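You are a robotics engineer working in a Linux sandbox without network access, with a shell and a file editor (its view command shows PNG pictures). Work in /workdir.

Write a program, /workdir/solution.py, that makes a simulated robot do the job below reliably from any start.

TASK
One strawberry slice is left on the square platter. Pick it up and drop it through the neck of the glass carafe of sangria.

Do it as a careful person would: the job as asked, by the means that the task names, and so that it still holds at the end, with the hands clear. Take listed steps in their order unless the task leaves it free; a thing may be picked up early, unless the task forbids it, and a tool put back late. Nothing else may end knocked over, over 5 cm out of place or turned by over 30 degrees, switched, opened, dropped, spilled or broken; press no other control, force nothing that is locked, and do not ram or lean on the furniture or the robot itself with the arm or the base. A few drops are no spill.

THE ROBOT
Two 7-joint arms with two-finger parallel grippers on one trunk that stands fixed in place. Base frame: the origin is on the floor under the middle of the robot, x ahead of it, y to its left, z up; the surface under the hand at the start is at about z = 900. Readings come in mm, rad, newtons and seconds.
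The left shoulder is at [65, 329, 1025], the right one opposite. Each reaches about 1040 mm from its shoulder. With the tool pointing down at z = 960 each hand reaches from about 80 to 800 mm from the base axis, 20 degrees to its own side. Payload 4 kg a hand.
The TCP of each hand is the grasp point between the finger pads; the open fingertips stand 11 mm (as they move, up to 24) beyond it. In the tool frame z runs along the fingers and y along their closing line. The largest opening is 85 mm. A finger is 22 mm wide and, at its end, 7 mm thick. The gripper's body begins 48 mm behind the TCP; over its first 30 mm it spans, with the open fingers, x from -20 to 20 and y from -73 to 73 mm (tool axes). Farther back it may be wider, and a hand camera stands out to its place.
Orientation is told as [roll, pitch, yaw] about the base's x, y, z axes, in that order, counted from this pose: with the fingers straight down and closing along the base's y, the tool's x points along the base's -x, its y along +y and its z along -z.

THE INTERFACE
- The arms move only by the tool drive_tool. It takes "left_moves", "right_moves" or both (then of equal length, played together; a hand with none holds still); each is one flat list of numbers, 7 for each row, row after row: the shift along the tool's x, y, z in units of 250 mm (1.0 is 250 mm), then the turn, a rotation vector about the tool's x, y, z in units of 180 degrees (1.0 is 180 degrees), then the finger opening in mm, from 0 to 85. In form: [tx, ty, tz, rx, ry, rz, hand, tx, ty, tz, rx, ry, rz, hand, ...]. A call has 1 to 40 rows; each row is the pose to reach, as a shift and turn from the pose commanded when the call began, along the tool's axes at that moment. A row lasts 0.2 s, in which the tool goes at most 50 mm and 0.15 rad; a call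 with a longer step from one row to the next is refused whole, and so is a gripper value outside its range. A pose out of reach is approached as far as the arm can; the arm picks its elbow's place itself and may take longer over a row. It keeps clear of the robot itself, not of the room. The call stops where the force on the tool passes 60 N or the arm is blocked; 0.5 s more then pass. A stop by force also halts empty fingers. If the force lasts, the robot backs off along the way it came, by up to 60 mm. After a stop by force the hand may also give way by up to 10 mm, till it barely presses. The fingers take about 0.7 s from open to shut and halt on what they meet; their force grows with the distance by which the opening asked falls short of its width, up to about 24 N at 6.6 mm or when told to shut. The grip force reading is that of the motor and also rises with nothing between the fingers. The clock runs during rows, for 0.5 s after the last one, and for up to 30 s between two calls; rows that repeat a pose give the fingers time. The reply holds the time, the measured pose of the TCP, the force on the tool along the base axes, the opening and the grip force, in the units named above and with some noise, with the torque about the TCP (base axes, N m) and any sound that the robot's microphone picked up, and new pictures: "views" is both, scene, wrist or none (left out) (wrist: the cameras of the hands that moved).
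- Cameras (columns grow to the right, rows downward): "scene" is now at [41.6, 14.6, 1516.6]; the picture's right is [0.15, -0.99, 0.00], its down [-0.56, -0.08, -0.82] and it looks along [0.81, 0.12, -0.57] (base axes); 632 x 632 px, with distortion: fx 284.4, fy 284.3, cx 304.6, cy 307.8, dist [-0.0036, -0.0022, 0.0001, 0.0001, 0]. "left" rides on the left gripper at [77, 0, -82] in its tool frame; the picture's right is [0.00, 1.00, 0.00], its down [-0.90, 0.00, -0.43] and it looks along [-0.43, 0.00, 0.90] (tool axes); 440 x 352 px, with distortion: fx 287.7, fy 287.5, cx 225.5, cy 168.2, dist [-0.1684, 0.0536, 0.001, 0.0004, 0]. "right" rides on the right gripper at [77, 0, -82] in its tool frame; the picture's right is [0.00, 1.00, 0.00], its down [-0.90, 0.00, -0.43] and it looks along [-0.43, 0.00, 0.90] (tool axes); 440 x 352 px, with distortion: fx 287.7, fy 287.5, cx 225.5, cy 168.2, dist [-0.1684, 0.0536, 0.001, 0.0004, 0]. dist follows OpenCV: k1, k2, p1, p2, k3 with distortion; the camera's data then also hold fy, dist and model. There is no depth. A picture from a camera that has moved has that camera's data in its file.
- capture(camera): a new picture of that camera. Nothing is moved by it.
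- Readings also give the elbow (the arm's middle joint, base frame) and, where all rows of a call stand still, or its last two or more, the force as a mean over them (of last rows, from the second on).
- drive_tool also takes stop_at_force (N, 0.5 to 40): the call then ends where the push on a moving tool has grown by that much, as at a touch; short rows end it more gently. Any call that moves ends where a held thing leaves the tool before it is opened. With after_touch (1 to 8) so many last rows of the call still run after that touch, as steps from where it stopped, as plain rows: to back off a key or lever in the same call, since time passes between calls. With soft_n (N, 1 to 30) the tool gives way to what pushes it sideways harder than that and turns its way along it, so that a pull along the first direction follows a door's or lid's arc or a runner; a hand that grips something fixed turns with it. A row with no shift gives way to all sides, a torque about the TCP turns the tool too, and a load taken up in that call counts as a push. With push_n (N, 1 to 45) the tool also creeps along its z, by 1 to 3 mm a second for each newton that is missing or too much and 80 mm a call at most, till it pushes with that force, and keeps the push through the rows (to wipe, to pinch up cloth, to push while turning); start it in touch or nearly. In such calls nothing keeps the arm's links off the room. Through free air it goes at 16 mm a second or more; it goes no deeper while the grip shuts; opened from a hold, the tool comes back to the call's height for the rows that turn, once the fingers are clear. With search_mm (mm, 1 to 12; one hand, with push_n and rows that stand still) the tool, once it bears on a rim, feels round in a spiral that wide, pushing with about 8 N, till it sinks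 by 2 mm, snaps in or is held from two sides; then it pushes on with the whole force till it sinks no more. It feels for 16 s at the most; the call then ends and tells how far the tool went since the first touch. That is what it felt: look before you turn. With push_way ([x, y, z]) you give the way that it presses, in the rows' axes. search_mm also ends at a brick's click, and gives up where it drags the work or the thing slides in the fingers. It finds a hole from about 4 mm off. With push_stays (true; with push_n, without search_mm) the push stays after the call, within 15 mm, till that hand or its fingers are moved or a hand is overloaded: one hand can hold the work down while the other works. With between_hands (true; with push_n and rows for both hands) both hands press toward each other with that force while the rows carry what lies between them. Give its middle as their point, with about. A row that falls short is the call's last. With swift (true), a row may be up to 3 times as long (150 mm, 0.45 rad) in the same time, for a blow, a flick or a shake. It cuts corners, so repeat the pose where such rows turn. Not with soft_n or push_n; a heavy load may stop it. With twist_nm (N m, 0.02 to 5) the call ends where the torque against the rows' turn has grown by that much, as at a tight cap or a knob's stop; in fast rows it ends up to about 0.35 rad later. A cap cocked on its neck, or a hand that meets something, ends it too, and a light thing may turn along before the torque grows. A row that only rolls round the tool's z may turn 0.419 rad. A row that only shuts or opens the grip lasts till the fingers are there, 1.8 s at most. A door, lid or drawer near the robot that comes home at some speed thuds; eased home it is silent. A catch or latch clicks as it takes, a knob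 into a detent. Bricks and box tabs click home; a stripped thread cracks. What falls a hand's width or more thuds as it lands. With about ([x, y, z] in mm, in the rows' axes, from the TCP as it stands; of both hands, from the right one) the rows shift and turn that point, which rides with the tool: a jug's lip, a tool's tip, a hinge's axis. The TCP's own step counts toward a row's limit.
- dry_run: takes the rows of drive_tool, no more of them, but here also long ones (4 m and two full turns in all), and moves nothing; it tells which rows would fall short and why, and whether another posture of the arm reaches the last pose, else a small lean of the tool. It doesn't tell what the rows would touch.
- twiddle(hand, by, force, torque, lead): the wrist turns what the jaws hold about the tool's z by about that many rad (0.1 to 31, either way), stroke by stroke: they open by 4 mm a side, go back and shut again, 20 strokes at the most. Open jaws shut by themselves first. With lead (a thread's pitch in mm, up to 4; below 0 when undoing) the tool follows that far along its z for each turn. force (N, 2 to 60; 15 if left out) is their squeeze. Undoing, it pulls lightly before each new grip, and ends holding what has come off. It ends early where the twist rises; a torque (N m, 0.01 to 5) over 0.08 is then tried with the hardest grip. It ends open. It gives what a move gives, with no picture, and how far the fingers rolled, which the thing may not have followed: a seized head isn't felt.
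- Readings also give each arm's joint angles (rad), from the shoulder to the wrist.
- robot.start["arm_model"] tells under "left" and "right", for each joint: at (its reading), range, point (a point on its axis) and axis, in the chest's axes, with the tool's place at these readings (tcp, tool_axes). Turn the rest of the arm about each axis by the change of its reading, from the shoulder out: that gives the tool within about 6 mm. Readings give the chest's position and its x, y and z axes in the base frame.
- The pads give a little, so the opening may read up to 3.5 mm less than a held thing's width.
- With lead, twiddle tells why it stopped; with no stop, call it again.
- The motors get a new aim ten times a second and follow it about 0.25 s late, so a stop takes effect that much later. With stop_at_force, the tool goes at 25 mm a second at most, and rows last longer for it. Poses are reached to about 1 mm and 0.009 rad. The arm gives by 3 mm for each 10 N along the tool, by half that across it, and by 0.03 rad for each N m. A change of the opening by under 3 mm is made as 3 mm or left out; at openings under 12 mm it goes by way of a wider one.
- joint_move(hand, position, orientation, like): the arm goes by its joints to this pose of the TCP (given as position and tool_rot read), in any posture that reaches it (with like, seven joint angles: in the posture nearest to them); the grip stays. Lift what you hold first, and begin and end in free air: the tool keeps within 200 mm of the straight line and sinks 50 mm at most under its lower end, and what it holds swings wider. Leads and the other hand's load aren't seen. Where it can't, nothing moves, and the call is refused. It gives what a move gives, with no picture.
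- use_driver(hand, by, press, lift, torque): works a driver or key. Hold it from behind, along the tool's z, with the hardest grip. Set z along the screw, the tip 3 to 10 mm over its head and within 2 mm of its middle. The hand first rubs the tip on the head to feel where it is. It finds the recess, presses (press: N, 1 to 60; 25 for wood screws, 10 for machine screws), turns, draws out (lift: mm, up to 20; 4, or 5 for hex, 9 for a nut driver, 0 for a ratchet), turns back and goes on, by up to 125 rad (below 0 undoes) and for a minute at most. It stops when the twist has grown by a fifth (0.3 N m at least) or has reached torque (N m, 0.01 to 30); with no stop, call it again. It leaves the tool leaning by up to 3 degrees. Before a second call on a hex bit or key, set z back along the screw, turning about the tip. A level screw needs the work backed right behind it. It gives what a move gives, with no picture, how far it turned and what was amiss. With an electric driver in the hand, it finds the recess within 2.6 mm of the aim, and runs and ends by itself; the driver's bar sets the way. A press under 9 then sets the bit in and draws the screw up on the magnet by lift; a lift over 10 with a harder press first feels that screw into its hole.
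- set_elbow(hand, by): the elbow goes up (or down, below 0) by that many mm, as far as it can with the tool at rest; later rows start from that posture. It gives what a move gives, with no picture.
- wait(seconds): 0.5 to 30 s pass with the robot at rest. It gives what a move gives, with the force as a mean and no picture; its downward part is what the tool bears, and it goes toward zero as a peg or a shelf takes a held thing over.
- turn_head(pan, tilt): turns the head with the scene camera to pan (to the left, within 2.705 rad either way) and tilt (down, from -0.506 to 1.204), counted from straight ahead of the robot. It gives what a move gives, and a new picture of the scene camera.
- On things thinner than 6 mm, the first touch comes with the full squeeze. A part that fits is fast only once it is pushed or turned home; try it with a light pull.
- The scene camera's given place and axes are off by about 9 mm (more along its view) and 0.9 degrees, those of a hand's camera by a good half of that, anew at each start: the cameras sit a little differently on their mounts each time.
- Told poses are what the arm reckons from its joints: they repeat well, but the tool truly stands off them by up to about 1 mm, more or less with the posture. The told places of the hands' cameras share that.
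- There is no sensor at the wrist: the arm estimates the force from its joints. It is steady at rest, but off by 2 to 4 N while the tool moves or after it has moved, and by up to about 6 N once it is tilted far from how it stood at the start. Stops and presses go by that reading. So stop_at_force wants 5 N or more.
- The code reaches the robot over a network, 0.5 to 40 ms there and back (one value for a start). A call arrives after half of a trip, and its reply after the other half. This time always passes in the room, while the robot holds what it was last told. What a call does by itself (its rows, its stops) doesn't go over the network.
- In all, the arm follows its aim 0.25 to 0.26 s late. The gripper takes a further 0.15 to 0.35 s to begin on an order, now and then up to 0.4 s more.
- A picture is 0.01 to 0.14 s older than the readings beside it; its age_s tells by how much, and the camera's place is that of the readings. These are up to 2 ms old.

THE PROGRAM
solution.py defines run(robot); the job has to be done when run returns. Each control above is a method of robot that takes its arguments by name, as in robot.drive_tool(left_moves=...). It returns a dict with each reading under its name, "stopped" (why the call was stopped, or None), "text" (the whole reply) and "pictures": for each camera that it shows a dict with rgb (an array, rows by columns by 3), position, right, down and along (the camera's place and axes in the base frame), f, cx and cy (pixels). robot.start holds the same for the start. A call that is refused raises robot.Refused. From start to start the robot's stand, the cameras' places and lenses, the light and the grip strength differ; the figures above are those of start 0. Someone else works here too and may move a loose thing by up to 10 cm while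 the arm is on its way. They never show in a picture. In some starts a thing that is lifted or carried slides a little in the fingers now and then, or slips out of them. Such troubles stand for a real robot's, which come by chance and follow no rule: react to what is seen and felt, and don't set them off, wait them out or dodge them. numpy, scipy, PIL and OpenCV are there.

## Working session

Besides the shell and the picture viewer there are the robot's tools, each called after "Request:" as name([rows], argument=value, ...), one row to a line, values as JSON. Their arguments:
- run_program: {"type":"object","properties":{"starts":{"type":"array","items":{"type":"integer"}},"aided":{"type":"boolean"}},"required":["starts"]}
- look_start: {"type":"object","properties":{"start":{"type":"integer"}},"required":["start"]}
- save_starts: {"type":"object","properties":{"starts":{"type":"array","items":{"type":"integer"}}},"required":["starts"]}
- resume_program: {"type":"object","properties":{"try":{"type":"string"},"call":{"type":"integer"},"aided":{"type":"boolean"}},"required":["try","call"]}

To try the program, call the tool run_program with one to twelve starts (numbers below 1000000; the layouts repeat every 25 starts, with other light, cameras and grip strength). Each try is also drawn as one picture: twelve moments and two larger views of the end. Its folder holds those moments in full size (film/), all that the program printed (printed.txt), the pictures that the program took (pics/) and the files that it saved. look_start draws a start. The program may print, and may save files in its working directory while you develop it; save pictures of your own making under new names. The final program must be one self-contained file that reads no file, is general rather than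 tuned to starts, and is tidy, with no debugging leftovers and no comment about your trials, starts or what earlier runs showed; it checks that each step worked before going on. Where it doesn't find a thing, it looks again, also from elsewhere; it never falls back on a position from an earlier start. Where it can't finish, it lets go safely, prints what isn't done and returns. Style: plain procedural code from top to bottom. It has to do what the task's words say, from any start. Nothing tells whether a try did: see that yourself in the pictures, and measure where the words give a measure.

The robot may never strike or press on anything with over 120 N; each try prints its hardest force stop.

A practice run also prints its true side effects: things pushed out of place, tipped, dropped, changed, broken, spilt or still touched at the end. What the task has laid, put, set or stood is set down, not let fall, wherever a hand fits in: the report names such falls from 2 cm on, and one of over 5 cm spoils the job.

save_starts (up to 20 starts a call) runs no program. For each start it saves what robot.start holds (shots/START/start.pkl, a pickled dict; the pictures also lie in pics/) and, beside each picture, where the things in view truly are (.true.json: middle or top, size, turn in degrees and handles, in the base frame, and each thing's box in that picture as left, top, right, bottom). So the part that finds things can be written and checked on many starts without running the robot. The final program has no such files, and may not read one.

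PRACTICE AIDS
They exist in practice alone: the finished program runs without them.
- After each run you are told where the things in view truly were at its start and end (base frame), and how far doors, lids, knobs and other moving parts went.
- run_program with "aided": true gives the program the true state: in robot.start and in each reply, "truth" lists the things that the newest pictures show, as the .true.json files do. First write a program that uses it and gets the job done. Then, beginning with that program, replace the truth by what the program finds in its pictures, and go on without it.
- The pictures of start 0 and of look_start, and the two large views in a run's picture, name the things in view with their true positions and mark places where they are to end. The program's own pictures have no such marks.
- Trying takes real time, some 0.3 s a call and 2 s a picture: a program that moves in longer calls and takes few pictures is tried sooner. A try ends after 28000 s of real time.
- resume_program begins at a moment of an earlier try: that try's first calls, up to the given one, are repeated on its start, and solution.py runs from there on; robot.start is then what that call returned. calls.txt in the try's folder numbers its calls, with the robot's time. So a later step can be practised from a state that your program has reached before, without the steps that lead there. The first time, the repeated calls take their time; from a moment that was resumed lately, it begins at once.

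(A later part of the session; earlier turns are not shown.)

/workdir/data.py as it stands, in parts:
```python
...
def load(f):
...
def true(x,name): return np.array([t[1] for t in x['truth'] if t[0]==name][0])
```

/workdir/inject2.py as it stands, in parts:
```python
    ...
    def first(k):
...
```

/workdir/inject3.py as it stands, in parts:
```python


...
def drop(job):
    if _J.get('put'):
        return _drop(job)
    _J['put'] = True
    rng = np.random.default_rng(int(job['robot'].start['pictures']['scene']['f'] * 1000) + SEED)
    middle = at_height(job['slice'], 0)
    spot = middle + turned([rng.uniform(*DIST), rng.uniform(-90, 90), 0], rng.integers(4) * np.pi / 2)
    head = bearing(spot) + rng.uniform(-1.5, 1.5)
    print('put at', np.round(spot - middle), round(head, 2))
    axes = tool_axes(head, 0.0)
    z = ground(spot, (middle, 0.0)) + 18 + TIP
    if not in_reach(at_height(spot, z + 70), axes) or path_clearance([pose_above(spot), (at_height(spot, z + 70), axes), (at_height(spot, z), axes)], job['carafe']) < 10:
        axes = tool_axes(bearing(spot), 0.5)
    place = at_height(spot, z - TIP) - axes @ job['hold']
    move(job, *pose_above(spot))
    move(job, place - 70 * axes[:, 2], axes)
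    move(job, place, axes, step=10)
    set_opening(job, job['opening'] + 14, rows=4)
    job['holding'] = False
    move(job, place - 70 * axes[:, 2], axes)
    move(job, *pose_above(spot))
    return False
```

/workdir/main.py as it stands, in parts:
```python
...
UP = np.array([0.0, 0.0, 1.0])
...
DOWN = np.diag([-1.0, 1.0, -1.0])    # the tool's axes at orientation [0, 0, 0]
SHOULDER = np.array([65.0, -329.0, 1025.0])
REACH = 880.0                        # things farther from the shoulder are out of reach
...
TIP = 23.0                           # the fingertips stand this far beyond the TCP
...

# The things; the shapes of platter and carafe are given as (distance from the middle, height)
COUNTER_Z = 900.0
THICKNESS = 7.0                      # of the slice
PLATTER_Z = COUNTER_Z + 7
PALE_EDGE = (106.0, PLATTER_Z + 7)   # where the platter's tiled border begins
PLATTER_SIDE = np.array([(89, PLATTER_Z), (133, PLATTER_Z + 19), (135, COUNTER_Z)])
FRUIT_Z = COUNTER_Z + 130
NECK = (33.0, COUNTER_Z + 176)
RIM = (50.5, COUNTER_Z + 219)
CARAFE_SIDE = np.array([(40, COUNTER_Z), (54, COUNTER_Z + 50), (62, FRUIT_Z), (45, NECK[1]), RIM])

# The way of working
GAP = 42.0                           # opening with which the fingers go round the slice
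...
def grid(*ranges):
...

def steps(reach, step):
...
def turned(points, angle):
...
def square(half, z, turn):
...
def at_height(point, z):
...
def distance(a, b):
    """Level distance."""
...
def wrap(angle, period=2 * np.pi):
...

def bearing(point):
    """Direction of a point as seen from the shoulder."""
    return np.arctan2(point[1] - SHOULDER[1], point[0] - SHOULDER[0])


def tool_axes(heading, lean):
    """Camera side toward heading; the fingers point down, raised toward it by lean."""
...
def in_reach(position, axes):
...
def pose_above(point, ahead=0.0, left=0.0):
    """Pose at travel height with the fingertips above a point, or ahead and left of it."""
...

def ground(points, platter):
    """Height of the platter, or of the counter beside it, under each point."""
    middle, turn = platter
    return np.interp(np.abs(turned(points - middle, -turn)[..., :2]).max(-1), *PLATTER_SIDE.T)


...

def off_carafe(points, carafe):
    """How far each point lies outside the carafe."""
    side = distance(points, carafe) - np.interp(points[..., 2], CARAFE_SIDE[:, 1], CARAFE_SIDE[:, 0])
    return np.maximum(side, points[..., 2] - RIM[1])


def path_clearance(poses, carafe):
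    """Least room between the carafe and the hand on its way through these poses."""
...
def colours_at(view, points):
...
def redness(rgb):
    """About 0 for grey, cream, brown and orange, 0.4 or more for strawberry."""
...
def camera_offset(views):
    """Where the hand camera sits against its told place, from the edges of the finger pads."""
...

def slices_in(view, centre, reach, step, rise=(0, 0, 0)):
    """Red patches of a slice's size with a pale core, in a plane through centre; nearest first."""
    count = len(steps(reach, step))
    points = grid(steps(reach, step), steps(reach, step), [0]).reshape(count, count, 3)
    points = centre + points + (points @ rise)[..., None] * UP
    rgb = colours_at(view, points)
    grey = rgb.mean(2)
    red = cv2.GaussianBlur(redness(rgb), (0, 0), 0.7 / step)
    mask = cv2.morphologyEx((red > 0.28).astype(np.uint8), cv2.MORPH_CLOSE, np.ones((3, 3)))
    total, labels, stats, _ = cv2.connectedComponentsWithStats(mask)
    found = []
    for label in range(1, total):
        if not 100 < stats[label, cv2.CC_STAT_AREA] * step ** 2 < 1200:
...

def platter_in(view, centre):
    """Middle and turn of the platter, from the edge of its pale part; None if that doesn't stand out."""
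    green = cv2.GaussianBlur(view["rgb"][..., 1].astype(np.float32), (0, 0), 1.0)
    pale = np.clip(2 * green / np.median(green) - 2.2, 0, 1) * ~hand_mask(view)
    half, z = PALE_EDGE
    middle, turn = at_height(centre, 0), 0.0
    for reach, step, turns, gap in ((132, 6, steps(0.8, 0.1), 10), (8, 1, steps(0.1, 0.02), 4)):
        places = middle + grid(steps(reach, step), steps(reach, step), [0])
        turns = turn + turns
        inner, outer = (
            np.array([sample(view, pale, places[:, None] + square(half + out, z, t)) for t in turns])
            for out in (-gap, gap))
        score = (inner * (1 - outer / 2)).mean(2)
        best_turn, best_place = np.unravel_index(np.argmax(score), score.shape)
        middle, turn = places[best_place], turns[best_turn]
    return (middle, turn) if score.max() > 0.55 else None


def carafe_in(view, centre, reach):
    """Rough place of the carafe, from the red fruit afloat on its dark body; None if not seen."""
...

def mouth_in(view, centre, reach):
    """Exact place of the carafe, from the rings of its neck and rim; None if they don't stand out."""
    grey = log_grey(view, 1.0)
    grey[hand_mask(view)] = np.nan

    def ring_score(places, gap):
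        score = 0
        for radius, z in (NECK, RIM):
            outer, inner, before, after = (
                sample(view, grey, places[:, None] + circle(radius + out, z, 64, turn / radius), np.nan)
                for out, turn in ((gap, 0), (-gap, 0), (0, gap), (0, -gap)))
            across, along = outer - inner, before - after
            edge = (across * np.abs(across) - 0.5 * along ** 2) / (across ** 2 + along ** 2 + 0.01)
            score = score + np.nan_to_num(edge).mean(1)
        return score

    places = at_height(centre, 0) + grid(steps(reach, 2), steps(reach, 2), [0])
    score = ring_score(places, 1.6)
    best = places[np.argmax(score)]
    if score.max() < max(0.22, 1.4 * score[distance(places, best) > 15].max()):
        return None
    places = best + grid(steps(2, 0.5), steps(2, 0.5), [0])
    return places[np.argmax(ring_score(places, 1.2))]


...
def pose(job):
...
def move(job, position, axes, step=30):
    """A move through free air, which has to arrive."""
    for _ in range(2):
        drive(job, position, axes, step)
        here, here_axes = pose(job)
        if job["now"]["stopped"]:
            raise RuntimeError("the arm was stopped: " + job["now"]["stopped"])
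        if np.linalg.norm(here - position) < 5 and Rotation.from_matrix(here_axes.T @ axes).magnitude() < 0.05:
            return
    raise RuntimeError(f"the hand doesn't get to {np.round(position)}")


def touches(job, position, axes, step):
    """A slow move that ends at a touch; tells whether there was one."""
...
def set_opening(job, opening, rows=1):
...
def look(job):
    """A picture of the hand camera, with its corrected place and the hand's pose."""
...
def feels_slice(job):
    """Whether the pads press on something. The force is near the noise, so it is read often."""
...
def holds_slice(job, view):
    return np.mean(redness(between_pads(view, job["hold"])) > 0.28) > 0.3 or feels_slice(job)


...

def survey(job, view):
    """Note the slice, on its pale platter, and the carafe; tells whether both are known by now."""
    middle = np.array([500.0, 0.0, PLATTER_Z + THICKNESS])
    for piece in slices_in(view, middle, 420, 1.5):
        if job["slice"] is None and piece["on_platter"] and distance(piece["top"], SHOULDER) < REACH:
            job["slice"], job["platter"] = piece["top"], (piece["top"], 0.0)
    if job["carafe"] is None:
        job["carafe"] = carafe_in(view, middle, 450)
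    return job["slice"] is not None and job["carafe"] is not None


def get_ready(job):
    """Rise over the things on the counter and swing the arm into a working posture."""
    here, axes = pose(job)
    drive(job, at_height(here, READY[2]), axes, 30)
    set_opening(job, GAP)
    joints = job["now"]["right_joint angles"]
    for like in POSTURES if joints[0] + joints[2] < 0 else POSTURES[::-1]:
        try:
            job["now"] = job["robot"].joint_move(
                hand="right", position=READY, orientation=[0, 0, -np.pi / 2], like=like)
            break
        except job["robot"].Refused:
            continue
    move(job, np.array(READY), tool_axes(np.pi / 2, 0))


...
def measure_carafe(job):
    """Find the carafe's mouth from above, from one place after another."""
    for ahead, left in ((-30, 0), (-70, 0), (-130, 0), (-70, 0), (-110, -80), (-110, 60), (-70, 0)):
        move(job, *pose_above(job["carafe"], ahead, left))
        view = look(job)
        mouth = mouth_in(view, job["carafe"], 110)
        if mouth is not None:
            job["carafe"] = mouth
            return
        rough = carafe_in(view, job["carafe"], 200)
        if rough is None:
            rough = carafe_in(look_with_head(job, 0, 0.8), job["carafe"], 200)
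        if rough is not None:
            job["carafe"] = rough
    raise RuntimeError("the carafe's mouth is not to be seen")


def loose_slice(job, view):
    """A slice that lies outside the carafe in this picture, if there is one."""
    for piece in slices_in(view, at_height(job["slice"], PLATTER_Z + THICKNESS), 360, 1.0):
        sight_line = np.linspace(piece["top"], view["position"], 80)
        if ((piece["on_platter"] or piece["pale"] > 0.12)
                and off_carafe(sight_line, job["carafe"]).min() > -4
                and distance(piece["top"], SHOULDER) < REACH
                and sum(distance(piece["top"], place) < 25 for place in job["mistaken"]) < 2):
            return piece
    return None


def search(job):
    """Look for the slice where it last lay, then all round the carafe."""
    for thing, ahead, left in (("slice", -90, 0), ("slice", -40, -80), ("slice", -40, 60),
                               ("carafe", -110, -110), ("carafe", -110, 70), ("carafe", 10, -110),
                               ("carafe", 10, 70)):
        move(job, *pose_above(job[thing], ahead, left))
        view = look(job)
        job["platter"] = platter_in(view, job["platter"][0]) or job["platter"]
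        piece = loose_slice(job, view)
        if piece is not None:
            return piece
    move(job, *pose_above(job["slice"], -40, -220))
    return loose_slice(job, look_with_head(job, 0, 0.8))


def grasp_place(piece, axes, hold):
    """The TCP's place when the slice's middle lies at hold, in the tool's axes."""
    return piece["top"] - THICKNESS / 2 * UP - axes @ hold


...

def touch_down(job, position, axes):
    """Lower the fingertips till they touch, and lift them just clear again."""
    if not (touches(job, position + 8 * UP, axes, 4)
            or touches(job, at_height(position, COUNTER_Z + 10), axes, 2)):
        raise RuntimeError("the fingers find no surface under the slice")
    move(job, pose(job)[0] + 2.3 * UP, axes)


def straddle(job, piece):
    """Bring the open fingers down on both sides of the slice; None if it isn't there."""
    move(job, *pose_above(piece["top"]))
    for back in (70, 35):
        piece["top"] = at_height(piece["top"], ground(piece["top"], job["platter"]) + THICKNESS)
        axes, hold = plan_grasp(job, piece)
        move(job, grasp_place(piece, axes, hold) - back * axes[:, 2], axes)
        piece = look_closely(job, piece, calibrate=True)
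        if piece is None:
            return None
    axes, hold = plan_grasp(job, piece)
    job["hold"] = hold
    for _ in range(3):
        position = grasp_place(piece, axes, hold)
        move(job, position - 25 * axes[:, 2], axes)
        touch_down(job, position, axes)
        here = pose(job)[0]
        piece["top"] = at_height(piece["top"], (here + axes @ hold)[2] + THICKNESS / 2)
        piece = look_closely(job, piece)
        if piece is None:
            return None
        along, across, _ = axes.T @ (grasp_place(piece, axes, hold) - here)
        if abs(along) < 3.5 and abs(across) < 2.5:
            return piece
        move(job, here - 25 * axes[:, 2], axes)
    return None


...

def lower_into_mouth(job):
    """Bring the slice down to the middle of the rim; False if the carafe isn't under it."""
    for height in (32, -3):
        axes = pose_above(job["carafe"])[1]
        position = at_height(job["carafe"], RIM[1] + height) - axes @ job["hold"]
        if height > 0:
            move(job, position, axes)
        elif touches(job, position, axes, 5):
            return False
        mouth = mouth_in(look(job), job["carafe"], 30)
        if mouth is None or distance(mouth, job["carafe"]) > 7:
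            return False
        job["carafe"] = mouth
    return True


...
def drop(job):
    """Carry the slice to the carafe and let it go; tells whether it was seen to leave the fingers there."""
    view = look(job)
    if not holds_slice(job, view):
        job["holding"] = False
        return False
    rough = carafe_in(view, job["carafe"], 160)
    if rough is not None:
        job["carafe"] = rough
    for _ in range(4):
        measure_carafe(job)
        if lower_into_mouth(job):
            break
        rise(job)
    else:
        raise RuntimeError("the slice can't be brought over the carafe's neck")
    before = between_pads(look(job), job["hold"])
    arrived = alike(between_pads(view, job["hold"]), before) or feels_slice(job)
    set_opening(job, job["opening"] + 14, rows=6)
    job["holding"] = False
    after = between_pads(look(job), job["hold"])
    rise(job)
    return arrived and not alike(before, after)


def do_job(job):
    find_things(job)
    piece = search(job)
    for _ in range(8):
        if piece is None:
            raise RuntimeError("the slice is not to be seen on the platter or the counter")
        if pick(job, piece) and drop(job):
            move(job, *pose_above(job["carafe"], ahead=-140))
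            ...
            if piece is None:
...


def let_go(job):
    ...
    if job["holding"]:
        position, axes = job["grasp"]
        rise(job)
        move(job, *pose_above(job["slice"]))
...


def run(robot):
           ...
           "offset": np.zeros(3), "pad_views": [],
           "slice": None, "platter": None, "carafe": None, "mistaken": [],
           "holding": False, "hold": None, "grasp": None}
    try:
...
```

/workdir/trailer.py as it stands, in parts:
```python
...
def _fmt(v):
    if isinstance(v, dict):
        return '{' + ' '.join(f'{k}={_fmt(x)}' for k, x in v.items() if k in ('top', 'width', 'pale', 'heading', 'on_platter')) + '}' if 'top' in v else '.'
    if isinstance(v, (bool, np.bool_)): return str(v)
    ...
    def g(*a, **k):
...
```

```bash
cd /workdir && cp main.py main_v3a.py && python3 - <<'E'
s=open('main.py').read()
def rep(a,b,n=1):
    global s
    assert s.count(a)==n,(a,s.count(a)); s=s.replace(a,b)
def block(start,end,new):
    global s
    a=s.index(start); b=s.index(end,a); s=s[:a]+new+s[b:]

block('# The things; the shapes','# The way of working','''# The things
COUNTER_Z = 900.0
WIDTH, LENGTH, THICKNESS = 23.5, 31.0, 7.0   # the slice
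PLATTER_Z = COUNTER_Z + 7
PLATTER_SLOPE = 0.42                 # of its border
FLAT_EDGE, PALE_EDGE, OUTER_EDGE = 87.0, 106.0, 134.0   # from its middle
FRUIT_Z = COUNTER_Z + 130
NECK = (35.0, COUNTER_Z + 175)       # the carafe's round parts, as (radius, height)
RIM = (50.0, COUNTER_Z + 219)
CARAFE_SIDE = np.array([(40, COUNTER_Z), (54, COUNTER_Z + 50), (62, FRUIT_Z), (45, NECK[1]), RIM])

''')
block('def ground(','def off_carafe','''def ground(points, platter, edge=OUTER_EDGE):
    """Height of the platter, or of the counter beside it, under each point."""
    middle, turn = platter
    out = np.abs(turned(points - middle, -turn)[..., :2]).max(-1)
    return np.where(out < edge, PLATTER_Z + PLATTER_SLOPE * np.maximum(out - FLAT_EDGE, 0), COUNTER_Z)


def upward(point, platter):
    """The way that a slice faces when it lies at this point."""
    if ground(point, platter) == COUNTER_Z:
        return UP
    ahead, behind = (ground(point + side * np.eye(3), platter, np.inf) for side in (20, -20))
    normal = UP - (ahead - behind) / 40
    return normal / np.linalg.norm(normal)


''')
block('def slices_in(','def platter_in','''def patches(mask, least, most):
    """The convex outlines, filled, of the patches in a mask that have a fitting number of pixels."""
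    mask = cv2.morphologyEx(mask.astype(np.uint8), cv2.MORPH_CLOSE, np.ones((3, 3)))
    total, labels, stats, _ = cv2.connectedComponentsWithStats(mask)
    hulls = [cv2.convexHull(np.argwhere(labels == label)[:, ::-1].astype(np.int32))
             for label in range(1, total) if least < stats[label, cv2.CC_STAT_AREA] < most]
    return [cv2.fillConvexPoly(np.zeros_like(mask), hull, 1) for hull in hulls]


def slices_in(view, centre, reach, step, up=UP):
    """Red patches of a slice's size in a plane through centre; the likeliest first."""
    count = len(steps(reach, step))
    points = grid(steps(reach, step), steps(reach, step), [0]).reshape(count, count, 3)
    points = centre + points - (points @ up / up[2])[..., None] * UP
    rgb = colours_at(view, points)
    red = cv2.GaussianBlur(redness(rgb), (0, 0), 0.7 / step)
    light = rgb[..., 0] / np.median(view["rgb"][..., 0])
    fine, coarse = (cv2.GaussianBlur(np.log(rgb[..., 1] + 15), (0, 0), blur / step) for blur in (0.5, 2))
    found = []
    for mask in (red > 0.28,
                 (red > 0.14) & (light > 0.6),     # in glare the slice is pink
                 (red > 0.28) & (light > 1.0)):    # a red tile next to it is darker
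        for body in patches(mask, 100 / step ** 2, 1200 / step ** 2):
            area = points[body > 0]
            main_axes = np.linalg.eigh(np.cov(area.T))[1][:, 1:]
            width, length = np.ptp(area @ main_axes, axis=0)
            if not (11 < width < 32 and 20 < length < 43):
                continue
            inward = cv2.distanceTransform(body, cv2.DIST_L2, 3) * step
            outward = cv2.distanceTransform(1 - body, cv2.DIST_L2, 3) * step
            core = inward > 0.55 * inward.max()
            flesh = (inward > 1.2) & ~core
            around = rgb[(outward > 4) & (outward < 14)].mean(1)
            found.append({"top": area.mean(0), "area": area, "width": width,
                          "heading": np.arctan2(main_axes[1, 1], main_axes[0, 1]),
                          "misfit": max(2, abs(width - WIDTH)) + max(2, abs(length - LENGTH)),
                          "pale": np.log((rgb[core, 1].mean() + 5) / (rgb[flesh, 1].mean() + 5)),
                          "streaks": np.median(np.abs(fine - coarse)[core]),
                          "light": np.median(light[body > 0]),
                          "on_platter": np.percentile(around, 20) > 1.3 * np.median(view["rgb"])})
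    return sorted(found, key=lambda piece: piece["misfit"] + distance(piece["top"], centre) // 30)


''')
rep('''    half, z = PALE_EDGE
''','''    z = PLATTER_Z + PLATTER_SLOPE * (PALE_EDGE - FLAT_EDGE)
''')
rep('square(half + out, z, t)','square(PALE_EDGE + out, z, t)')
rep('def mouth_in(view, centre, reach):','def mouth_in(view, centre, reach, step):')
rep('''grid(steps(reach, 2), steps(reach, 2), [0])
    score = ring_score(places, 1.6)''','''grid(steps(reach, step), steps(reach, step), [0])
    score = ring_score(places, 0.8 + 0.4 * step)''')
rep('mouth_in(view, job["carafe"], 110)','mouth_in(view, job["carafe"], 110, 2)')
rep('mouth_in(look(job), job["carafe"], 30)','mouth_in(look(job), job["carafe"], 30, 1)')
open('main.py','w').write(s)
E
cat > t11.py <<'E'
import pickle, numpy as np, cv2
from main import *
from multiprocessing import Pool
ALL=pickle.load(open('ds.pkl','rb'))
def one(i):
    v=ALL[i]; r=[]
    if v['tcp'][2]<1020 and v['true'] is not None:
        y=0 if v['carafe'] is None else v['carafe'][1]
        r=slices_in(v,v['true']+[0,0,3.5],55,.5,upward(v['true'],(np.array([420,y,0]),0)))
    if v['tcp'][2]>1180: r=slices_in(v,np.array([420,0,914.]),360,1)
    return [{k:x for k,x in p.items() if k!='area'} for p in r]
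if __name__=='__main__':
    R=Pool(6).map(one,range(len(ALL)))
    pickle.dump(([{k:v[k] for k in ('file','tcp','true','carafe','position')} for v in ALL],R),open('cand.pkl','wb'))
E
time python3 t11.py; cat > t12.py <<'E'
import pickle, numpy as np
from main import *
ALL,R=pickle.load(open('cand.pkl','rb'))
def ev(name,sel,ok,show=False):
    hit=miss=false=0; w=[]
    for v,r in zip(ALL,R):
        if not sel(v): continue
        r=[p for p in r if ok(p) and distance(p['top'],SHOULDER)<REACH and (v['carafe'] is None or off_carafe(np.linspace(p['top'],v['position'],80),v['carafe']).min()>-4)]
        if r and v['true'] is not None and distance(r[0]['top'],v['true'])<16: hit+=1; w.append(r[0]['misfit']); tag='poor' if r[0]['misfit']>8 and name=='near' else ''
        elif r: false+=1; tag='false'
        elif v['true'] is not None: miss+=1; tag='miss' if name=='near' else ''
        else: tag=''
        if show and tag: print('   ',tag,v['file'][5:],v['true'],{k:np.round(x,2).tolist() for k,x in r[0].items() if k!='heading'} if r else '')
    print(name,'hit',hit,'miss',miss,'false',false,'misfit',np.percentile(w,[50,95,99,100]).round(1))
near=lambda v:v['tcp'][2]<1020 and v['true'] is not None; far=lambda v:v['tcp'][2]>1180
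ev('near',near,lambda p:p['pale']>.15 and p['width']>16)
ev('near',near,lambda p:p['streaks']>.04 and p['light']>.55 and p['width']>16,True)
ev('far',far,lambda p:p['pale']>.05 and (p['on_platter'] or p['pale']>.12))
ev('far',far,lambda p:p['pale']>.05 and (p['on_platter'] or p['pale']>.12) and p['light']>.7)
ev('far',far,lambda p:p['pale']>.05 and (p['light']>1.4 or p['pale']>.12) and p['light']>.7,True)
ev('far',far,lambda p:(p['light']>1.5 or p['pale']>.12) and p['light']>.7)
E
python3 t12.py
```

```text
near hit 472 miss 12 false 0 misfit [4.  4.  5.5 7.3]
    miss 021_start45/pics/152_right.png [561. -50. 915.] 
    miss 021_start45/pics/154_right.png [561. -50. 915.] 
    miss 021_start45/pics/181_right.png [561. -50. 915.] 
    miss 021_start45/pics/182_right.png [561. -50. 915.] 
    miss 021_start48/pics/159_right.png [ 640. -145.  903.] 
near hit 479 miss 5 false 0 misfit [4.  4.  5.9 7.3]
far hit 185 miss 49 false 4 misfit [ 4.   9.9 11.8 22.3]
far hit 185 miss 50 false 3 misfit [ 4.   9.9 11.8 22.3]
real	1m0.782s
user	1m44.316s
sys	0m14.489s
Traceback (most recent call last):
numpy._core._exceptions._UFuncOutputCastingError: Cannot cast ufunc 'multiply' output from dtype('float64') to dtype('bool') with casting rule 'same_kind'

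During handling of the above exception, another exception occurred:

Traceback (most recent call last):
  File "/workdir/t12.py", line 20, in <module>
    ev('far',far,lambda p:p['pale']>.05 and (p['light']>1.4 or p['pale']>.12) and p['light']>.7,True)
    ~~^^^^^^^^^^^^^^^^^^^^^^^^^^^^^^^^^^^^^^^^^^^^^^^^^^^^^^^^^^^^^^^^^^^^^^^^^^^^^^^^^^^^^^^^^^^^^^^
  File "/workdir/t12.py", line 13, in ev
    if show and tag: print('   ',tag,v['file'][5:],v['true'],{k:np.round(x,2).tolist() for k,x in r[0].items() if k!='heading'} if r else '')
                                                                ~~~~~~~~^^^^^
numpy._core._exceptions._UFuncOutputCastingError: Cannot cast ufunc 'multiply' output from dtype('float64') to dtype('bool') with casting rule 'same_kind'
```

```bash
cd /workdir && sed -i 's/np.round(x,2).tolist()/np.round(np.array(x,float),2).tolist()/' t12.py && cat >> t12.py <<'E'
for v,r in zip(ALL,R):
    if '021_start48/pics/159' in v['file']: print(r)
T=[r[0] for v,r in zip(ALL,R) if near(v) and r and distance(r[0]['top'],v['true'])<16]
F=[p for v,r in zip(ALL,R) if near(v) for p in r if distance(p['top'],v['true'])>=16 and p['width']>16]
for k in ('streaks','light','pale'): print(k,np.percentile([p[k] for p in T],[0,1,5,50]).round(3),np.percentile([p[k] for p in F],[50,95,99,100]).round(3))
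E
python3 t12.py | tail -n +8
```

```text
far hit 185 miss 49 false 4 misfit [ 4.   9.9 11.8 22.3]
far hit 185 miss 50 false 3 misfit [ 4.   9.9 11.8 22.3]
    false 017_start17/pics/098_right.png None {'top': [620.56, 25.49, 914.0], 'width': 12.03, 'misfit': 19.45, 'pale': 0.12, 'streaks': 0.05, 'light': 1.07, 'on_platter': 0.0}
    false 020_start36/pics/114_right.png None {'top': [629.45, 26.61, 914.0], 'width': 11.85, 'misfit': 15.97, 'pale': 0.12, 'streaks': 0.05, 'light': 1.05, 'on_platter': 0.0}
    false 021_start48/pics/148_right.png [ 640. -145.  903.] {'top': [299.27, 99.63, 914.0], 'width': 23.09, 'misfit': 7.71, 'pale': 0.13, 'streaks': 0.02, 'light': 0.79, 'on_platter': 0.0}
far hit 185 miss 50 false 3 misfit [ 4.   9.9 11.8 22.3]
far hit 187 miss 48 false 3 misfit [ 4.  10.  14.3 22.3]
[{'top': array([ 644.28906917, -153.20666097,  906.5       ]), 'width': np.float64(12.639896229015733), 'heading': np.float64(2.4921921746127262), 'misfit': np.float64(12.860103770984267), 'pale': np.float32(-0.0965029), 'streaks': np.float32(0.10020542), 'light': np.float64(1.7434633527483259), 'on_platter': np.False_}, {'top': array([ 650.05927602, -144.16425339,  906.5       ]), 'width': np.float64(11.725497996931836), 'heading': np.float64(2.716811032512538), 'misfit': np.float64(13.774502003068164), 'pale': np.float32(0.009076525), 'streaks': np.float32(0.089529514), 'light': np.float64(1.7344549996512277), 'on_platter': np.False_}, {'top': array([ 649.40300679, -144.09699321,  906.5       ]), 'width': np.float64(11.265529637556938), 'heading': np.float64(2.6934244765588495), 'misfit': np.float64(14.234470362443062), 'pale': np.float32(0.043910176), 'streaks': np.float32(0.085301876), 'light': np.float64(1.74720458984375), 'on_platter': np.False_}, {'top': array([ 643.5734856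 , -152.03723932,  906.5       ]), 'width': np.float64(11.16514951773513), 'heading': np.float64(2.5460115138765285), 'misfit': np.float64(14.33485048226487), 'pale': np.float32(-0.06122162), 'streaks': np.float32(0.09170008), 'light': np.float64(1.764356449672154), 'on_platter': np.False_}, {'top': array([ 670.62669683, -159.35339367,  906.5       ]), 'width': np.float64(12.875778673708965), 'heading': np.float64(-2.4280961969029136), 'misfit': np.float64(13.514628158176095), 'pale': np.float32(-0.07566671), 'streaks': np.float32(0.035954), 'light': np.float64(0.8070155007498605), 'on_platter': np.False_}]
streaks [0.05  0.073 0.104 0.163] [0.008 0.026 0.03  0.031]
light [0.66  0.691 0.724 1.059] [0.736 1.109 1.11  1.11 ]
pale [-0.097  0.144  0.271  0.382] [-0.044  0.023  0.027  0.028]
```

```bash
cd /workdir && python3 - <<'E'
s=open('main.py').read()
def rep(a,b,n=1):
    global s
    assert s.count(a)==n,(a,s.count(a)); s=s.replace(a,b)
def block(start,end,new):
    global s
    a=s.index(start); b=s.index(end,a); s=s[:a]+new+s[b:]
rep('''                          "light": np.median(light[body > 0]),
''','')
block('def survey(','def get_ready','''def survey(job, view):
    """Note the slice, on its pale platter, and the carafe; tells whether both are known by now."""
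    middle = np.array([500.0, 0.0, PLATTER_Z + THICKNESS])
    pieces = [piece for piece in slices_in(view, middle, 420, 1.5)
              if piece["pale"] > 0.05 and piece["on_platter"] and distance(piece["top"], SHOULDER) < REACH]
    if job["slice"] is None and pieces:
        job["slice"] = pieces[0]["top"]
        job["platter"] = (job["slice"], 0.0)
    if job["carafe"] is None:
        job["carafe"] = carafe_in(view, middle, 450)
    return job["slice"] is not None and job["carafe"] is not None


''')
block('def loose_slice(','def search','''def misses_at(job, place):
    """The tool's axes in the attempts that have failed at this place."""
    return [axes for spot, axes in job["misses"] if distance(spot, place) < 25]


def loose_slice(job, view):
    """A slice that lies outside the carafe in this picture, if there is one."""
    for piece in slices_in(view, at_height(job["slice"], PLATTER_Z + THICKNESS), 360, 1.0):
        sight_line = np.linspace(piece["top"], view["position"], 80)
        if (piece["pale"] > (0.05 if piece["on_platter"] else 0.12)
                and off_carafe(sight_line, job["carafe"]).min() > -4
                and distance(piece["top"], SHOULDER) < REACH
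                and len(misses_at(job, piece["top"])) < 3):
            return piece
    return None


''')
block('def grasp_place(','def lower_into_mouth','''def grasp_place(piece, grasp):
    """The TCP's place when the slice's middle lies at the grasp's hold."""
    return piece["top"] - THICKNESS / 2 * grasp["up"] - grasp["axes"] @ grasp["hold"]


def plan_grasp(job, piece):
    """The tool's axes, the way up from the ground, and the hold: the slice's place in the hand.

    Best is a grasp across the slice and square to the ground, unless it has failed here before.
    None if the arm's reach, the carafe and the platter's edge leave no grasp.
    """
    top, platter = piece["top"], job["platter"]
    up = upward(top, platter)
    tilt = Rotation.align_vectors([up], [UP])[0].as_matrix()
    fingertips = grid([-11, 11], [-GAP / 2 - 7, GAP / 2 + 7], [TIP])
    choices = []
    for heading in piece["heading"] + np.arange(24) * np.pi / 12:
        twist = abs(wrap(heading - bearing(top)))
        askew = abs(wrap(heading - piece["heading"], np.pi))
        for lean in (0, 0.4, 0.8):
            axes = tilt @ tool_axes(heading, lean)
            foot = np.array([-11.0 if lean else 0.0, 0.0, TIP])
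            tips = (fingertips - foot) @ axes.T
            held_up = max(ground(top + tips, platter) - ground(top, platter) - tips[:, 2])
            missed = sum(turn_between(axes, other) < 0.3 for other in misses_at(job, top))
            if twist < 1.7 and held_up < 8 and axes[2, 2] < -0.6:
                grasp = {"axes": axes, "up": up, "hold": foot - (THICKNESS / 2 - 2) * -(up @ axes)}
                choices.append((askew + lean + 0.1 * twist + missed, grasp))
    for _, grasp in sorted(choices, key=lambda choice: choice[0]):
        position, axes = grasp_place(piece, grasp), grasp["axes"]
        path = [pose_above(top), (position - 70 * axes[:, 2], axes), (position, axes)]
        if all(in_reach(*stop) for stop in path) and path_clearance(path, job["carafe"]) > 10:
            return grasp
    return None


def look_closely(job, piece, calibrate=False):
    """See the slice again from near by; None if it isn't where it was."""
    view = look(job)
    if calibrate and len(job["pad_views"]) < 4:
        job["pad_views"].append(view)
        job["offset"] = camera_offset(job["pad_views"])
        view = look(job)
    for seen in slices_in(view, piece["top"], 55, 0.5, upward(piece["top"], job["platter"])):
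        if seen["streaks"] > 0.04 and seen["width"] > 16:
            return seen
    return None


def touch_down(job, position, grasp):
    """Lower the fingertips from above a position till they touch, and lift them just clear again."""
    axes, up = grasp["axes"], grasp["up"]
    if not (touches(job, position + 8 * up, axes, 4) or touches(job, position - 30 * up, axes, 2)):
        raise RuntimeError("the fingers find no surface under the slice")
    move(job, pose(job)[0] + 2.3 * up, axes)


def straddle(job, piece):
    """Bring the open fingers down on both sides of the slice; None if that can't be done."""
    move(job, *pose_above(piece["top"]))
    for back in (70, 35, 25):
        piece["top"][2] = ground(piece["top"], job["platter"]) + THICKNESS
        grasp = plan_grasp(job, piece)
        if grasp is None:
            return None
        job["grasp"], axes = grasp, grasp["axes"]
        if back > 25:
            move(job, grasp_place(piece, grasp) - back * axes[:, 2], axes)
            piece = look_closely(job, piece, calibrate=True)
            if piece is None:
                return None
    for _ in range(3):
        position = grasp_place(piece, grasp)
        move(job, position + 25 * grasp["up"], axes)
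        touch_down(job, position, grasp)
        here = pose(job)[0]
        piece["top"] = piece["top"] + (here - position) @ grasp["up"] * grasp["up"]
        piece = look_closely(job, piece)
        if piece is None:
            return None
        along, across, _ = axes.T @ (grasp_place(piece, grasp) - here)
        if abs(along) < 3.5 and abs(across) < 2.5:
            return piece
        move(job, here + 25 * grasp["up"], axes)
    return None


def close_gently(job, piece):
    """Close in small steps till the pads are felt to touch: a full squeeze would crush the slice."""
    grasp = job["grasp"]
    across = np.ptp(piece["area"] @ grasp["axes"][:, 1])
    if grasp["up"][2] < 1:              # at the platter's border, the fingers get deeper when closer
        set_opening(job, across + 4)
        touch_down(job, pose(job)[0] - 8 * grasp["up"], grasp)
    for opening in np.arange(across + 3, min(piece["width"], WIDTH) - 4, -0.3):
        set_opening(job, opening + 4)   # the gripper makes no step under 3 mm
        set_opening(job, opening)
        if feels_slice(job):
            return True
    return False


def pick(job, piece):
    """Take the slice and bring it to travel height; tells whether it is then in the hand."""
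    spot = piece["top"]
    if distance(spot, job["carafe"]) < 190:
        measure_carafe(job)
    set_opening(job, GAP)
    piece = straddle(job, piece)
    job["holding"] = piece is not None and close_gently(job, piece)
    here, axes = pose(job)
    if job["holding"]:
        job["slice"], job["taken_at"] = piece["top"], here
    if here[2] < RIM[1]:
        move(job, here - 45 * axes[:, 2], axes, step=10)
        job["holding"] = job["holding"] and holds_slice(job, look(job))
        if not job["holding"]:
            set_opening(job, GAP)
        move(job, here - 70 * axes[:, 2], axes)
        move(job, *pose_above(spot))
    job["misses"] = [] if job["holding"] else job["misses"] + [(spot, axes)]
    return job["holding"]


''')
rep('foot - (THICKNESS / 2 - 2) * -(up @ axes)','foot + (THICKNESS / 2 - 2) * (up @ axes)')
s=s.replace('job["hold"]','job["grasp"]["hold"]')
rep('''def bearing(point):''','''def turn_between(axes, other):
    return Rotation.from_matrix(axes.T @ other).magnitude()


def bearing(point):''')
rep('Rotation.from_matrix(here_axes.T @ axes).magnitude() < 0.05','turn_between(here_axes, axes) < 0.05')
rep('''def lower_into_mouth(job):
    """Bring the slice down to the middle of the rim; False if the carafe isn't under it."""
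    for height in (32, -3):''','''def lower_into_mouth(job, over_rim):
    """Bring the slice down to the middle of the rim; False if the carafe isn't under it."""
    for height in (32, over_rim):''')
rep('        if height > 0:','        if height > over_rim:')
rep('''    for _ in range(4):
        measure_carafe(job)
        if lower_into_mouth(job):''','''    for over_rim in (-3, -3, 5, 12):
        measure_carafe(job)
        if lower_into_mouth(job, over_rim):''')
rep('''        position, axes = job["grasp"]
''','''        position, axes = job["taken_at"], job["grasp"]["axes"]
''')
rep('''        touch_down(job, position, axes)
        set_opening''','''        move(job, position + 25 * job["grasp"]["up"], axes)
        touch_down(job, position, job["grasp"])
        set_opening''')
rep('"mistaken": [],','"misses": [],')
rep('"holding": False, "hold": None, "grasp": None}','"holding": False, "grasp": None, "taken_at": None}')
rep('for _ in range(8):\n        if piece is None:\n            raise RuntimeError("the slice is not to be seen on the platter or the counter")','for _ in range(10):\n        if piece is None:\n            raise RuntimeError("no slice that can be picked up is in sight")')
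open('main.py','w').write(s)
E
python3 -m pyflakes main.py 2>/dev/null; grep -n '"hold"\|mistaken' main.py; sed -i "s/job\['hold'\]/job['grasp']['hold']/" inject3.py; sed -i "s/('top', 'width', 'pale', 'heading', 'on_platter')) + '}' if 'top' in v else '.'/('top', 'width', 'pale', 'heading', 'streaks', 'misfit', 'up', 'hold')) + '}' if 'top' in v or 'hold' in v else '.'/" trailer.py
cat > t13.py <<'E'
import pickle, glob, numpy as np, json
from main import *
from multiprocessing import Pool
def one(d):
    st=pickle.load(open(d+'/start.pkl','rb'))
    job=dict(slice=None,carafe=None)
    survey(job,st['pictures']['scene'])
    T=json.load(open(glob.glob(d+'/pics/*scene.true.json')[0])) if glob.glob(d+'/pics/*scene.true.json') else None
    return job['slice'],job['carafe'],int(d.split('/')[1])
R=Pool(6).map(one,glob.glob('shots/*'))
for s,c,n in R:
    y=[0,50,-50][(n%25)%3]
    if s is None or c is None or min(distance(s,(420,y)) for y in (0,50,-50))>30: print(n,s,c)
print(len(R))
E
python3 t13.py
```

```text
403:    return np.mean(redness(between_pads(view, job["grasp"]["hold"])) > 0.28) > 0.3 or feels_slice(job)
500:    return piece["top"] - THICKNESS / 2 * grasp["up"] - grasp["axes"] @ grasp["hold"]
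524:                grasp = {"axes": axes, "up": up, "hold": foot + (THICKNESS / 2 - 2) * (up @ axes)}
626:        position = at_height(job["carafe"], RIM[1] + height) - axes @ job["grasp"]["hold"]
659:    before = between_pads(look(job), job["grasp"]["hold"])
660:    arrived = alike(between_pads(view, job["grasp"]["hold"]), before) or feels_slice(job)
663:    after = between_pads(look(job), job["grasp"]["hold"])
11 [450.49438202   4.53932584 914.        ] [685.   5.   0.]
60
```

```bash
cd /workdir && python3 - <<'E'
s=open('main.py').read()
def rep(a,b,n=1):
    global s
    assert s.count(a)==n,(a,s.count(a)); s=s.replace(a,b)
def block(start,end,new):
    global s
    a=s.index(start); b=s.index(end,a); s=s[:a]+new+s[b:]
block('def plan_grasp(','def look_closely','''def plan_grasp(job, piece):
    """The tool's axes, the way up from the ground, and the hold: the slice's place in the hand.

    Best is a grasp across the slice and square to the ground, unless it has failed here before.
    None if the arm's reach, the carafe and the platter's edge leave no grasp.
    """
    top, platter, present = piece["top"], job["platter"], pose(job)
    up = upward(top, platter)
    tilt = Rotation.align_vectors([up], [UP])[0].as_matrix()
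    fingers = grid([-11, 11], [-GAP / 2 - 7, GAP / 2 + 7], [TIP, TIP - 15, TIP - 30])
    choices = []
    for heading in piece["heading"] + np.arange(24) * np.pi / 12:
        twist = abs(wrap(heading - bearing(top)))
        askew = abs(wrap(heading - piece["heading"], np.pi))
        for lean in (0, 0.4, 0.8):
            axes = tilt @ tool_axes(heading, lean)
            foot = np.array([-11.0 if lean else 0.0, 0.0, TIP])
            around = (fingers - foot) @ axes.T
            held_up = max(ground(top + around, platter) - ground(top, platter) - around[:, 2])
            missed = sum(turn_between(axes, other) < 0.3 for other in misses_at(job, top))
            if twist < 1.7 and held_up < 8 and axes[2, 2] < -0.6:
                grasp = {"axes": axes, "up": up, "hold": foot + (THICKNESS / 2 - 2) * (up @ axes)}
                choices.append((askew + lean + missed + 0.2 * turn_between(axes, present[1]), grasp))
    for _, grasp in sorted(choices, key=lambda choice: choice[0]):
        position, axes = grasp_place(piece, grasp), grasp["axes"]
        way_in = [(position + shift, axes) for shift in (-70 * axes[:, 2], 25 * up, 0, -70 * axes[:, 2])]
        path = way_in + [pose_above(top)]
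        if all(in_reach(*stop) for stop in path) and path_clearance([present] + path, job["carafe"]) > 10:
            return grasp
    return None


''')
rep('''        way_in = [(position + shift, axes) for shift in (-70 * axes[:, 2], 25 * up, 0, -70 * axes[:, 2])]
        path = way_in + [pose_above(top)]
''','''        path = [(position + shift, axes) for shift in (-70 * axes[:, 2], 25 * up, 0, -70 * axes[:, 2])]
        path.append(pose_above(top))
''')
block('    for back in (70, 35, 25):','    for _ in range(3):\n        position = grasp_place','''    for back in (70, 35):
        piece["top"] = at_height(piece["top"], ground(piece["top"], job["platter"]) + THICKNESS)
        grasp = job["grasp"] = plan_grasp(job, piece)
        if grasp is None:
            return None
        axes = grasp["axes"]
        move(job, grasp_place(piece, grasp) - back * axes[:, 2], axes)
        piece = look_closely(job, piece, calibrate=True)
        if piece is None:
            return None
''')
open('main.py','w').write(s)
E
cat > t14.py <<'E'
from main import *
import time
for top,h in (([420,4,914.],1.57),([346,-76,914.],1.72),([389,28,914.],2.7),([530,20,923.],1.0),([320,30,919.],.9),([565,-60,907.],0.3),([640,-145,907.],2.4)):
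    top=np.array(top); p,a=pose_above(top)
    job=dict(platter=(np.array([420,0,0.]),0.),carafe=np.array([660,0,0.]),misses=[],now={'right_position':p,'right_tool_rot':Rotation.from_matrix(a@DOWN).as_euler('xyz')})
    for i in range(3):
        t=time.time(); g=plan_grasp(job,dict(top=top,heading=h))
        print(top,None if g is None else (g['up'].round(2),g['hold'].round(1),g['axes'][:,2].round(2),g['axes'][:,0].round(2)),round(time.time()-t,2))
        if g: job['misses'].append((top,g['axes']))
E
python3 t14.py; (cat main.py trailer.py inject3.py; echo "SEED=1; DIST=(70,120)") > solution.py
```

```text
[420.   4. 914.] (array([0., 0., 1.]), array([ 0. ,  0. , 21.5]), array([ 0.,  0., -1.]), array([0., 1., 0.])) 0.01
[420.   4. 914.] (array([0., 0., 1.]), array([-10.4,   0. ,  21.6]), array([ 0.  ,  0.39, -0.92]), array([0.  , 0.92, 0.39])) 0.01
[420.   4. 914.] (array([0., 0., 1.]), array([ 0. ,  0. , 21.5]), array([ 0.,  0., -1.]), array([0.5 , 0.87, 0.  ])) 0.01
[346. -76. 914.] (array([0.07, 0.09, 0.99]), array([-0. ,  0. , 21.5]), array([-0.07, -0.09, -0.99]), array([-0.15,  0.99, -0.08])) 0.01
[346. -76. 914.] (array([0.07, 0.09, 0.99]), array([-10.4,   0. ,  21.6]), array([-0.13,  0.3 , -0.95]), array([-0.11,  0.94,  0.31])) 0.01
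[346. -76. 914.] (array([0.07, 0.09, 0.99]), array([ 0. ,  0. , 21.5]), array([-0.07, -0.09, -0.99]), array([ 0.36,  0.93, -0.11])) 0.01
[389.  28. 914.] (array([0., 0., 1.]), array([ 0. ,  0. , 21.5]), array([ 0.,  0., -1.]), array([ 0.9 , -0.43,  0.  ])) 0.01
[389.  28. 914.] (array([0., 0., 1.]), array([ 0. ,  0. , 21.5]), array([ 0.,  0., -1.]), array([-0.76,  0.65,  0.  ])) 0.01
[389.  28. 914.] (array([0., 0., 1.]), array([-10.4,   0. ,  21.6]), array([ 0.35, -0.17, -0.92]), array([ 0.83, -0.39,  0.39])) 0.01
[530.  20. 923.] (array([-0.39,  0.  ,  0.92]), array([ 0. ,  0. , 21.5]), array([ 0.39,  0.  , -0.92]), array([0.5 , 0.84, 0.21])) 0.01
[530.  20. 923.] (array([-0.39,  0.  ,  0.92]), array([-10.4,   0. ,  21.6]), array([ 0.55,  0.33, -0.77]), array([0.31, 0.78, 0.55])) 0.01
[530.  20. 923.] (array([-0.39,  0.  ,  0.92]), array([ 0. ,  0. , 21.5]), array([ 0.39,  0.  , -0.92]), array([0.82, 0.46, 0.34])) 0.01
[320.  30. 919.] (array([0.33, 0.  , 0.94]), array([ 0. , -0. , 21.5]), array([-0.33,  0.  , -0.94]), array([ 0.59,  0.78, -0.2 ])) 0.01
[320.  30. 919.] (array([0.33, 0.  , 0.94]), array([-10.4,  -0. ,  21.6]), array([-0.07,  0.31, -0.95]), array([0.67, 0.72, 0.18])) 0.01
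[320.  30. 919.] (array([0.33, 0.  , 0.94]), array([-0. ,  0. , 21.5]), array([-0.33,  0.  , -0.94]), array([ 0.14,  0.99, -0.05])) 0.01
[565. -60. 907.] None 0.0
[565. -60. 907.] None 0.01
[565. -60. 907.] None 0.0
[ 640. -145.  907.] (array([0., 0., 1.]), array([ 0. ,  0. , 21.5]), array([ 0.,  0., -1.]), array([ 0.74, -0.68,  0.  ])) 0.01
[ 640. -145.  907.] (array([0., 0., 1.]), array([ 0. ,  0. , 21.5]), array([ 0.,  0., -1.]), array([ 0.98, -0.22,  0.  ])) 0.01
[ 640. -145.  907.] (array([0., 0., 1.]), array([ 0. ,  0. , 21.5]), array([ 0.,  0., -1.]), array([ 0.3 , -0.95,  0.  ])) 0.02
```

```bash
cd /workdir && sed -i 's/Rotation.align_vectors(\[up\], \[UP\])\[0\].as_matrix()/Rotation.from_rotvec(np.cross(UP, up)).as_matrix()/' main.py && python3 t14.py | sed -n '4p;10p' && (cat main.py trailer.py inject3.py; echo "SEED=1; DIST=(70,120)") > solution.py
cat > summ.py <<'E'
import sys,glob,re
for d in sorted(glob.glob('runs/'+sys.argv[1]+'_*'),key=lambda s:int(s.split('start')[1])):
    try: T=open(d+'/trace.txt').read()
    except: print(d,'no trace'); continue
    f=lambda p: re.findall(p,T)
    print(d[5:],'picks',''.join(x[0] for x in f(r'pick\(\) -> (\w+)')),'closes',''.join(x[0] for x in f(r'close_gently\(\) -> (\w+)')),'drops',''.join(x[0] for x in f(r' drop\(\) -> (\w+)')),
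      f(r'feels_slice\(\) -> True w (\S+)'),'touch',len(f('touch_down')),
      'alike',f(r' c=(\S+)'),'mouth',len(f('mouth_in')),'None',len(f(r'mouth_in.*None')),'t',T.strip().split('\n')[-1].split()[0], open(d+'/printed.txt').read().strip().replace('\n',' | ')[:150])
E
```

```text
[346. -76. 914.] (array([0.07, 0.09, 0.99]), array([ 0. ,  0. , 21.5]), array([-0.07, -0.09, -0.99]), array([-0.15,  0.99, -0.08])) 0.01
[530.  20. 923.] (array([-0.39,  0.  ,  0.92]), array([-0. , -0. , 21.5]), array([ 0.38,  0.  , -0.93]), array([0.5 , 0.84, 0.2 ])) 0.01
```

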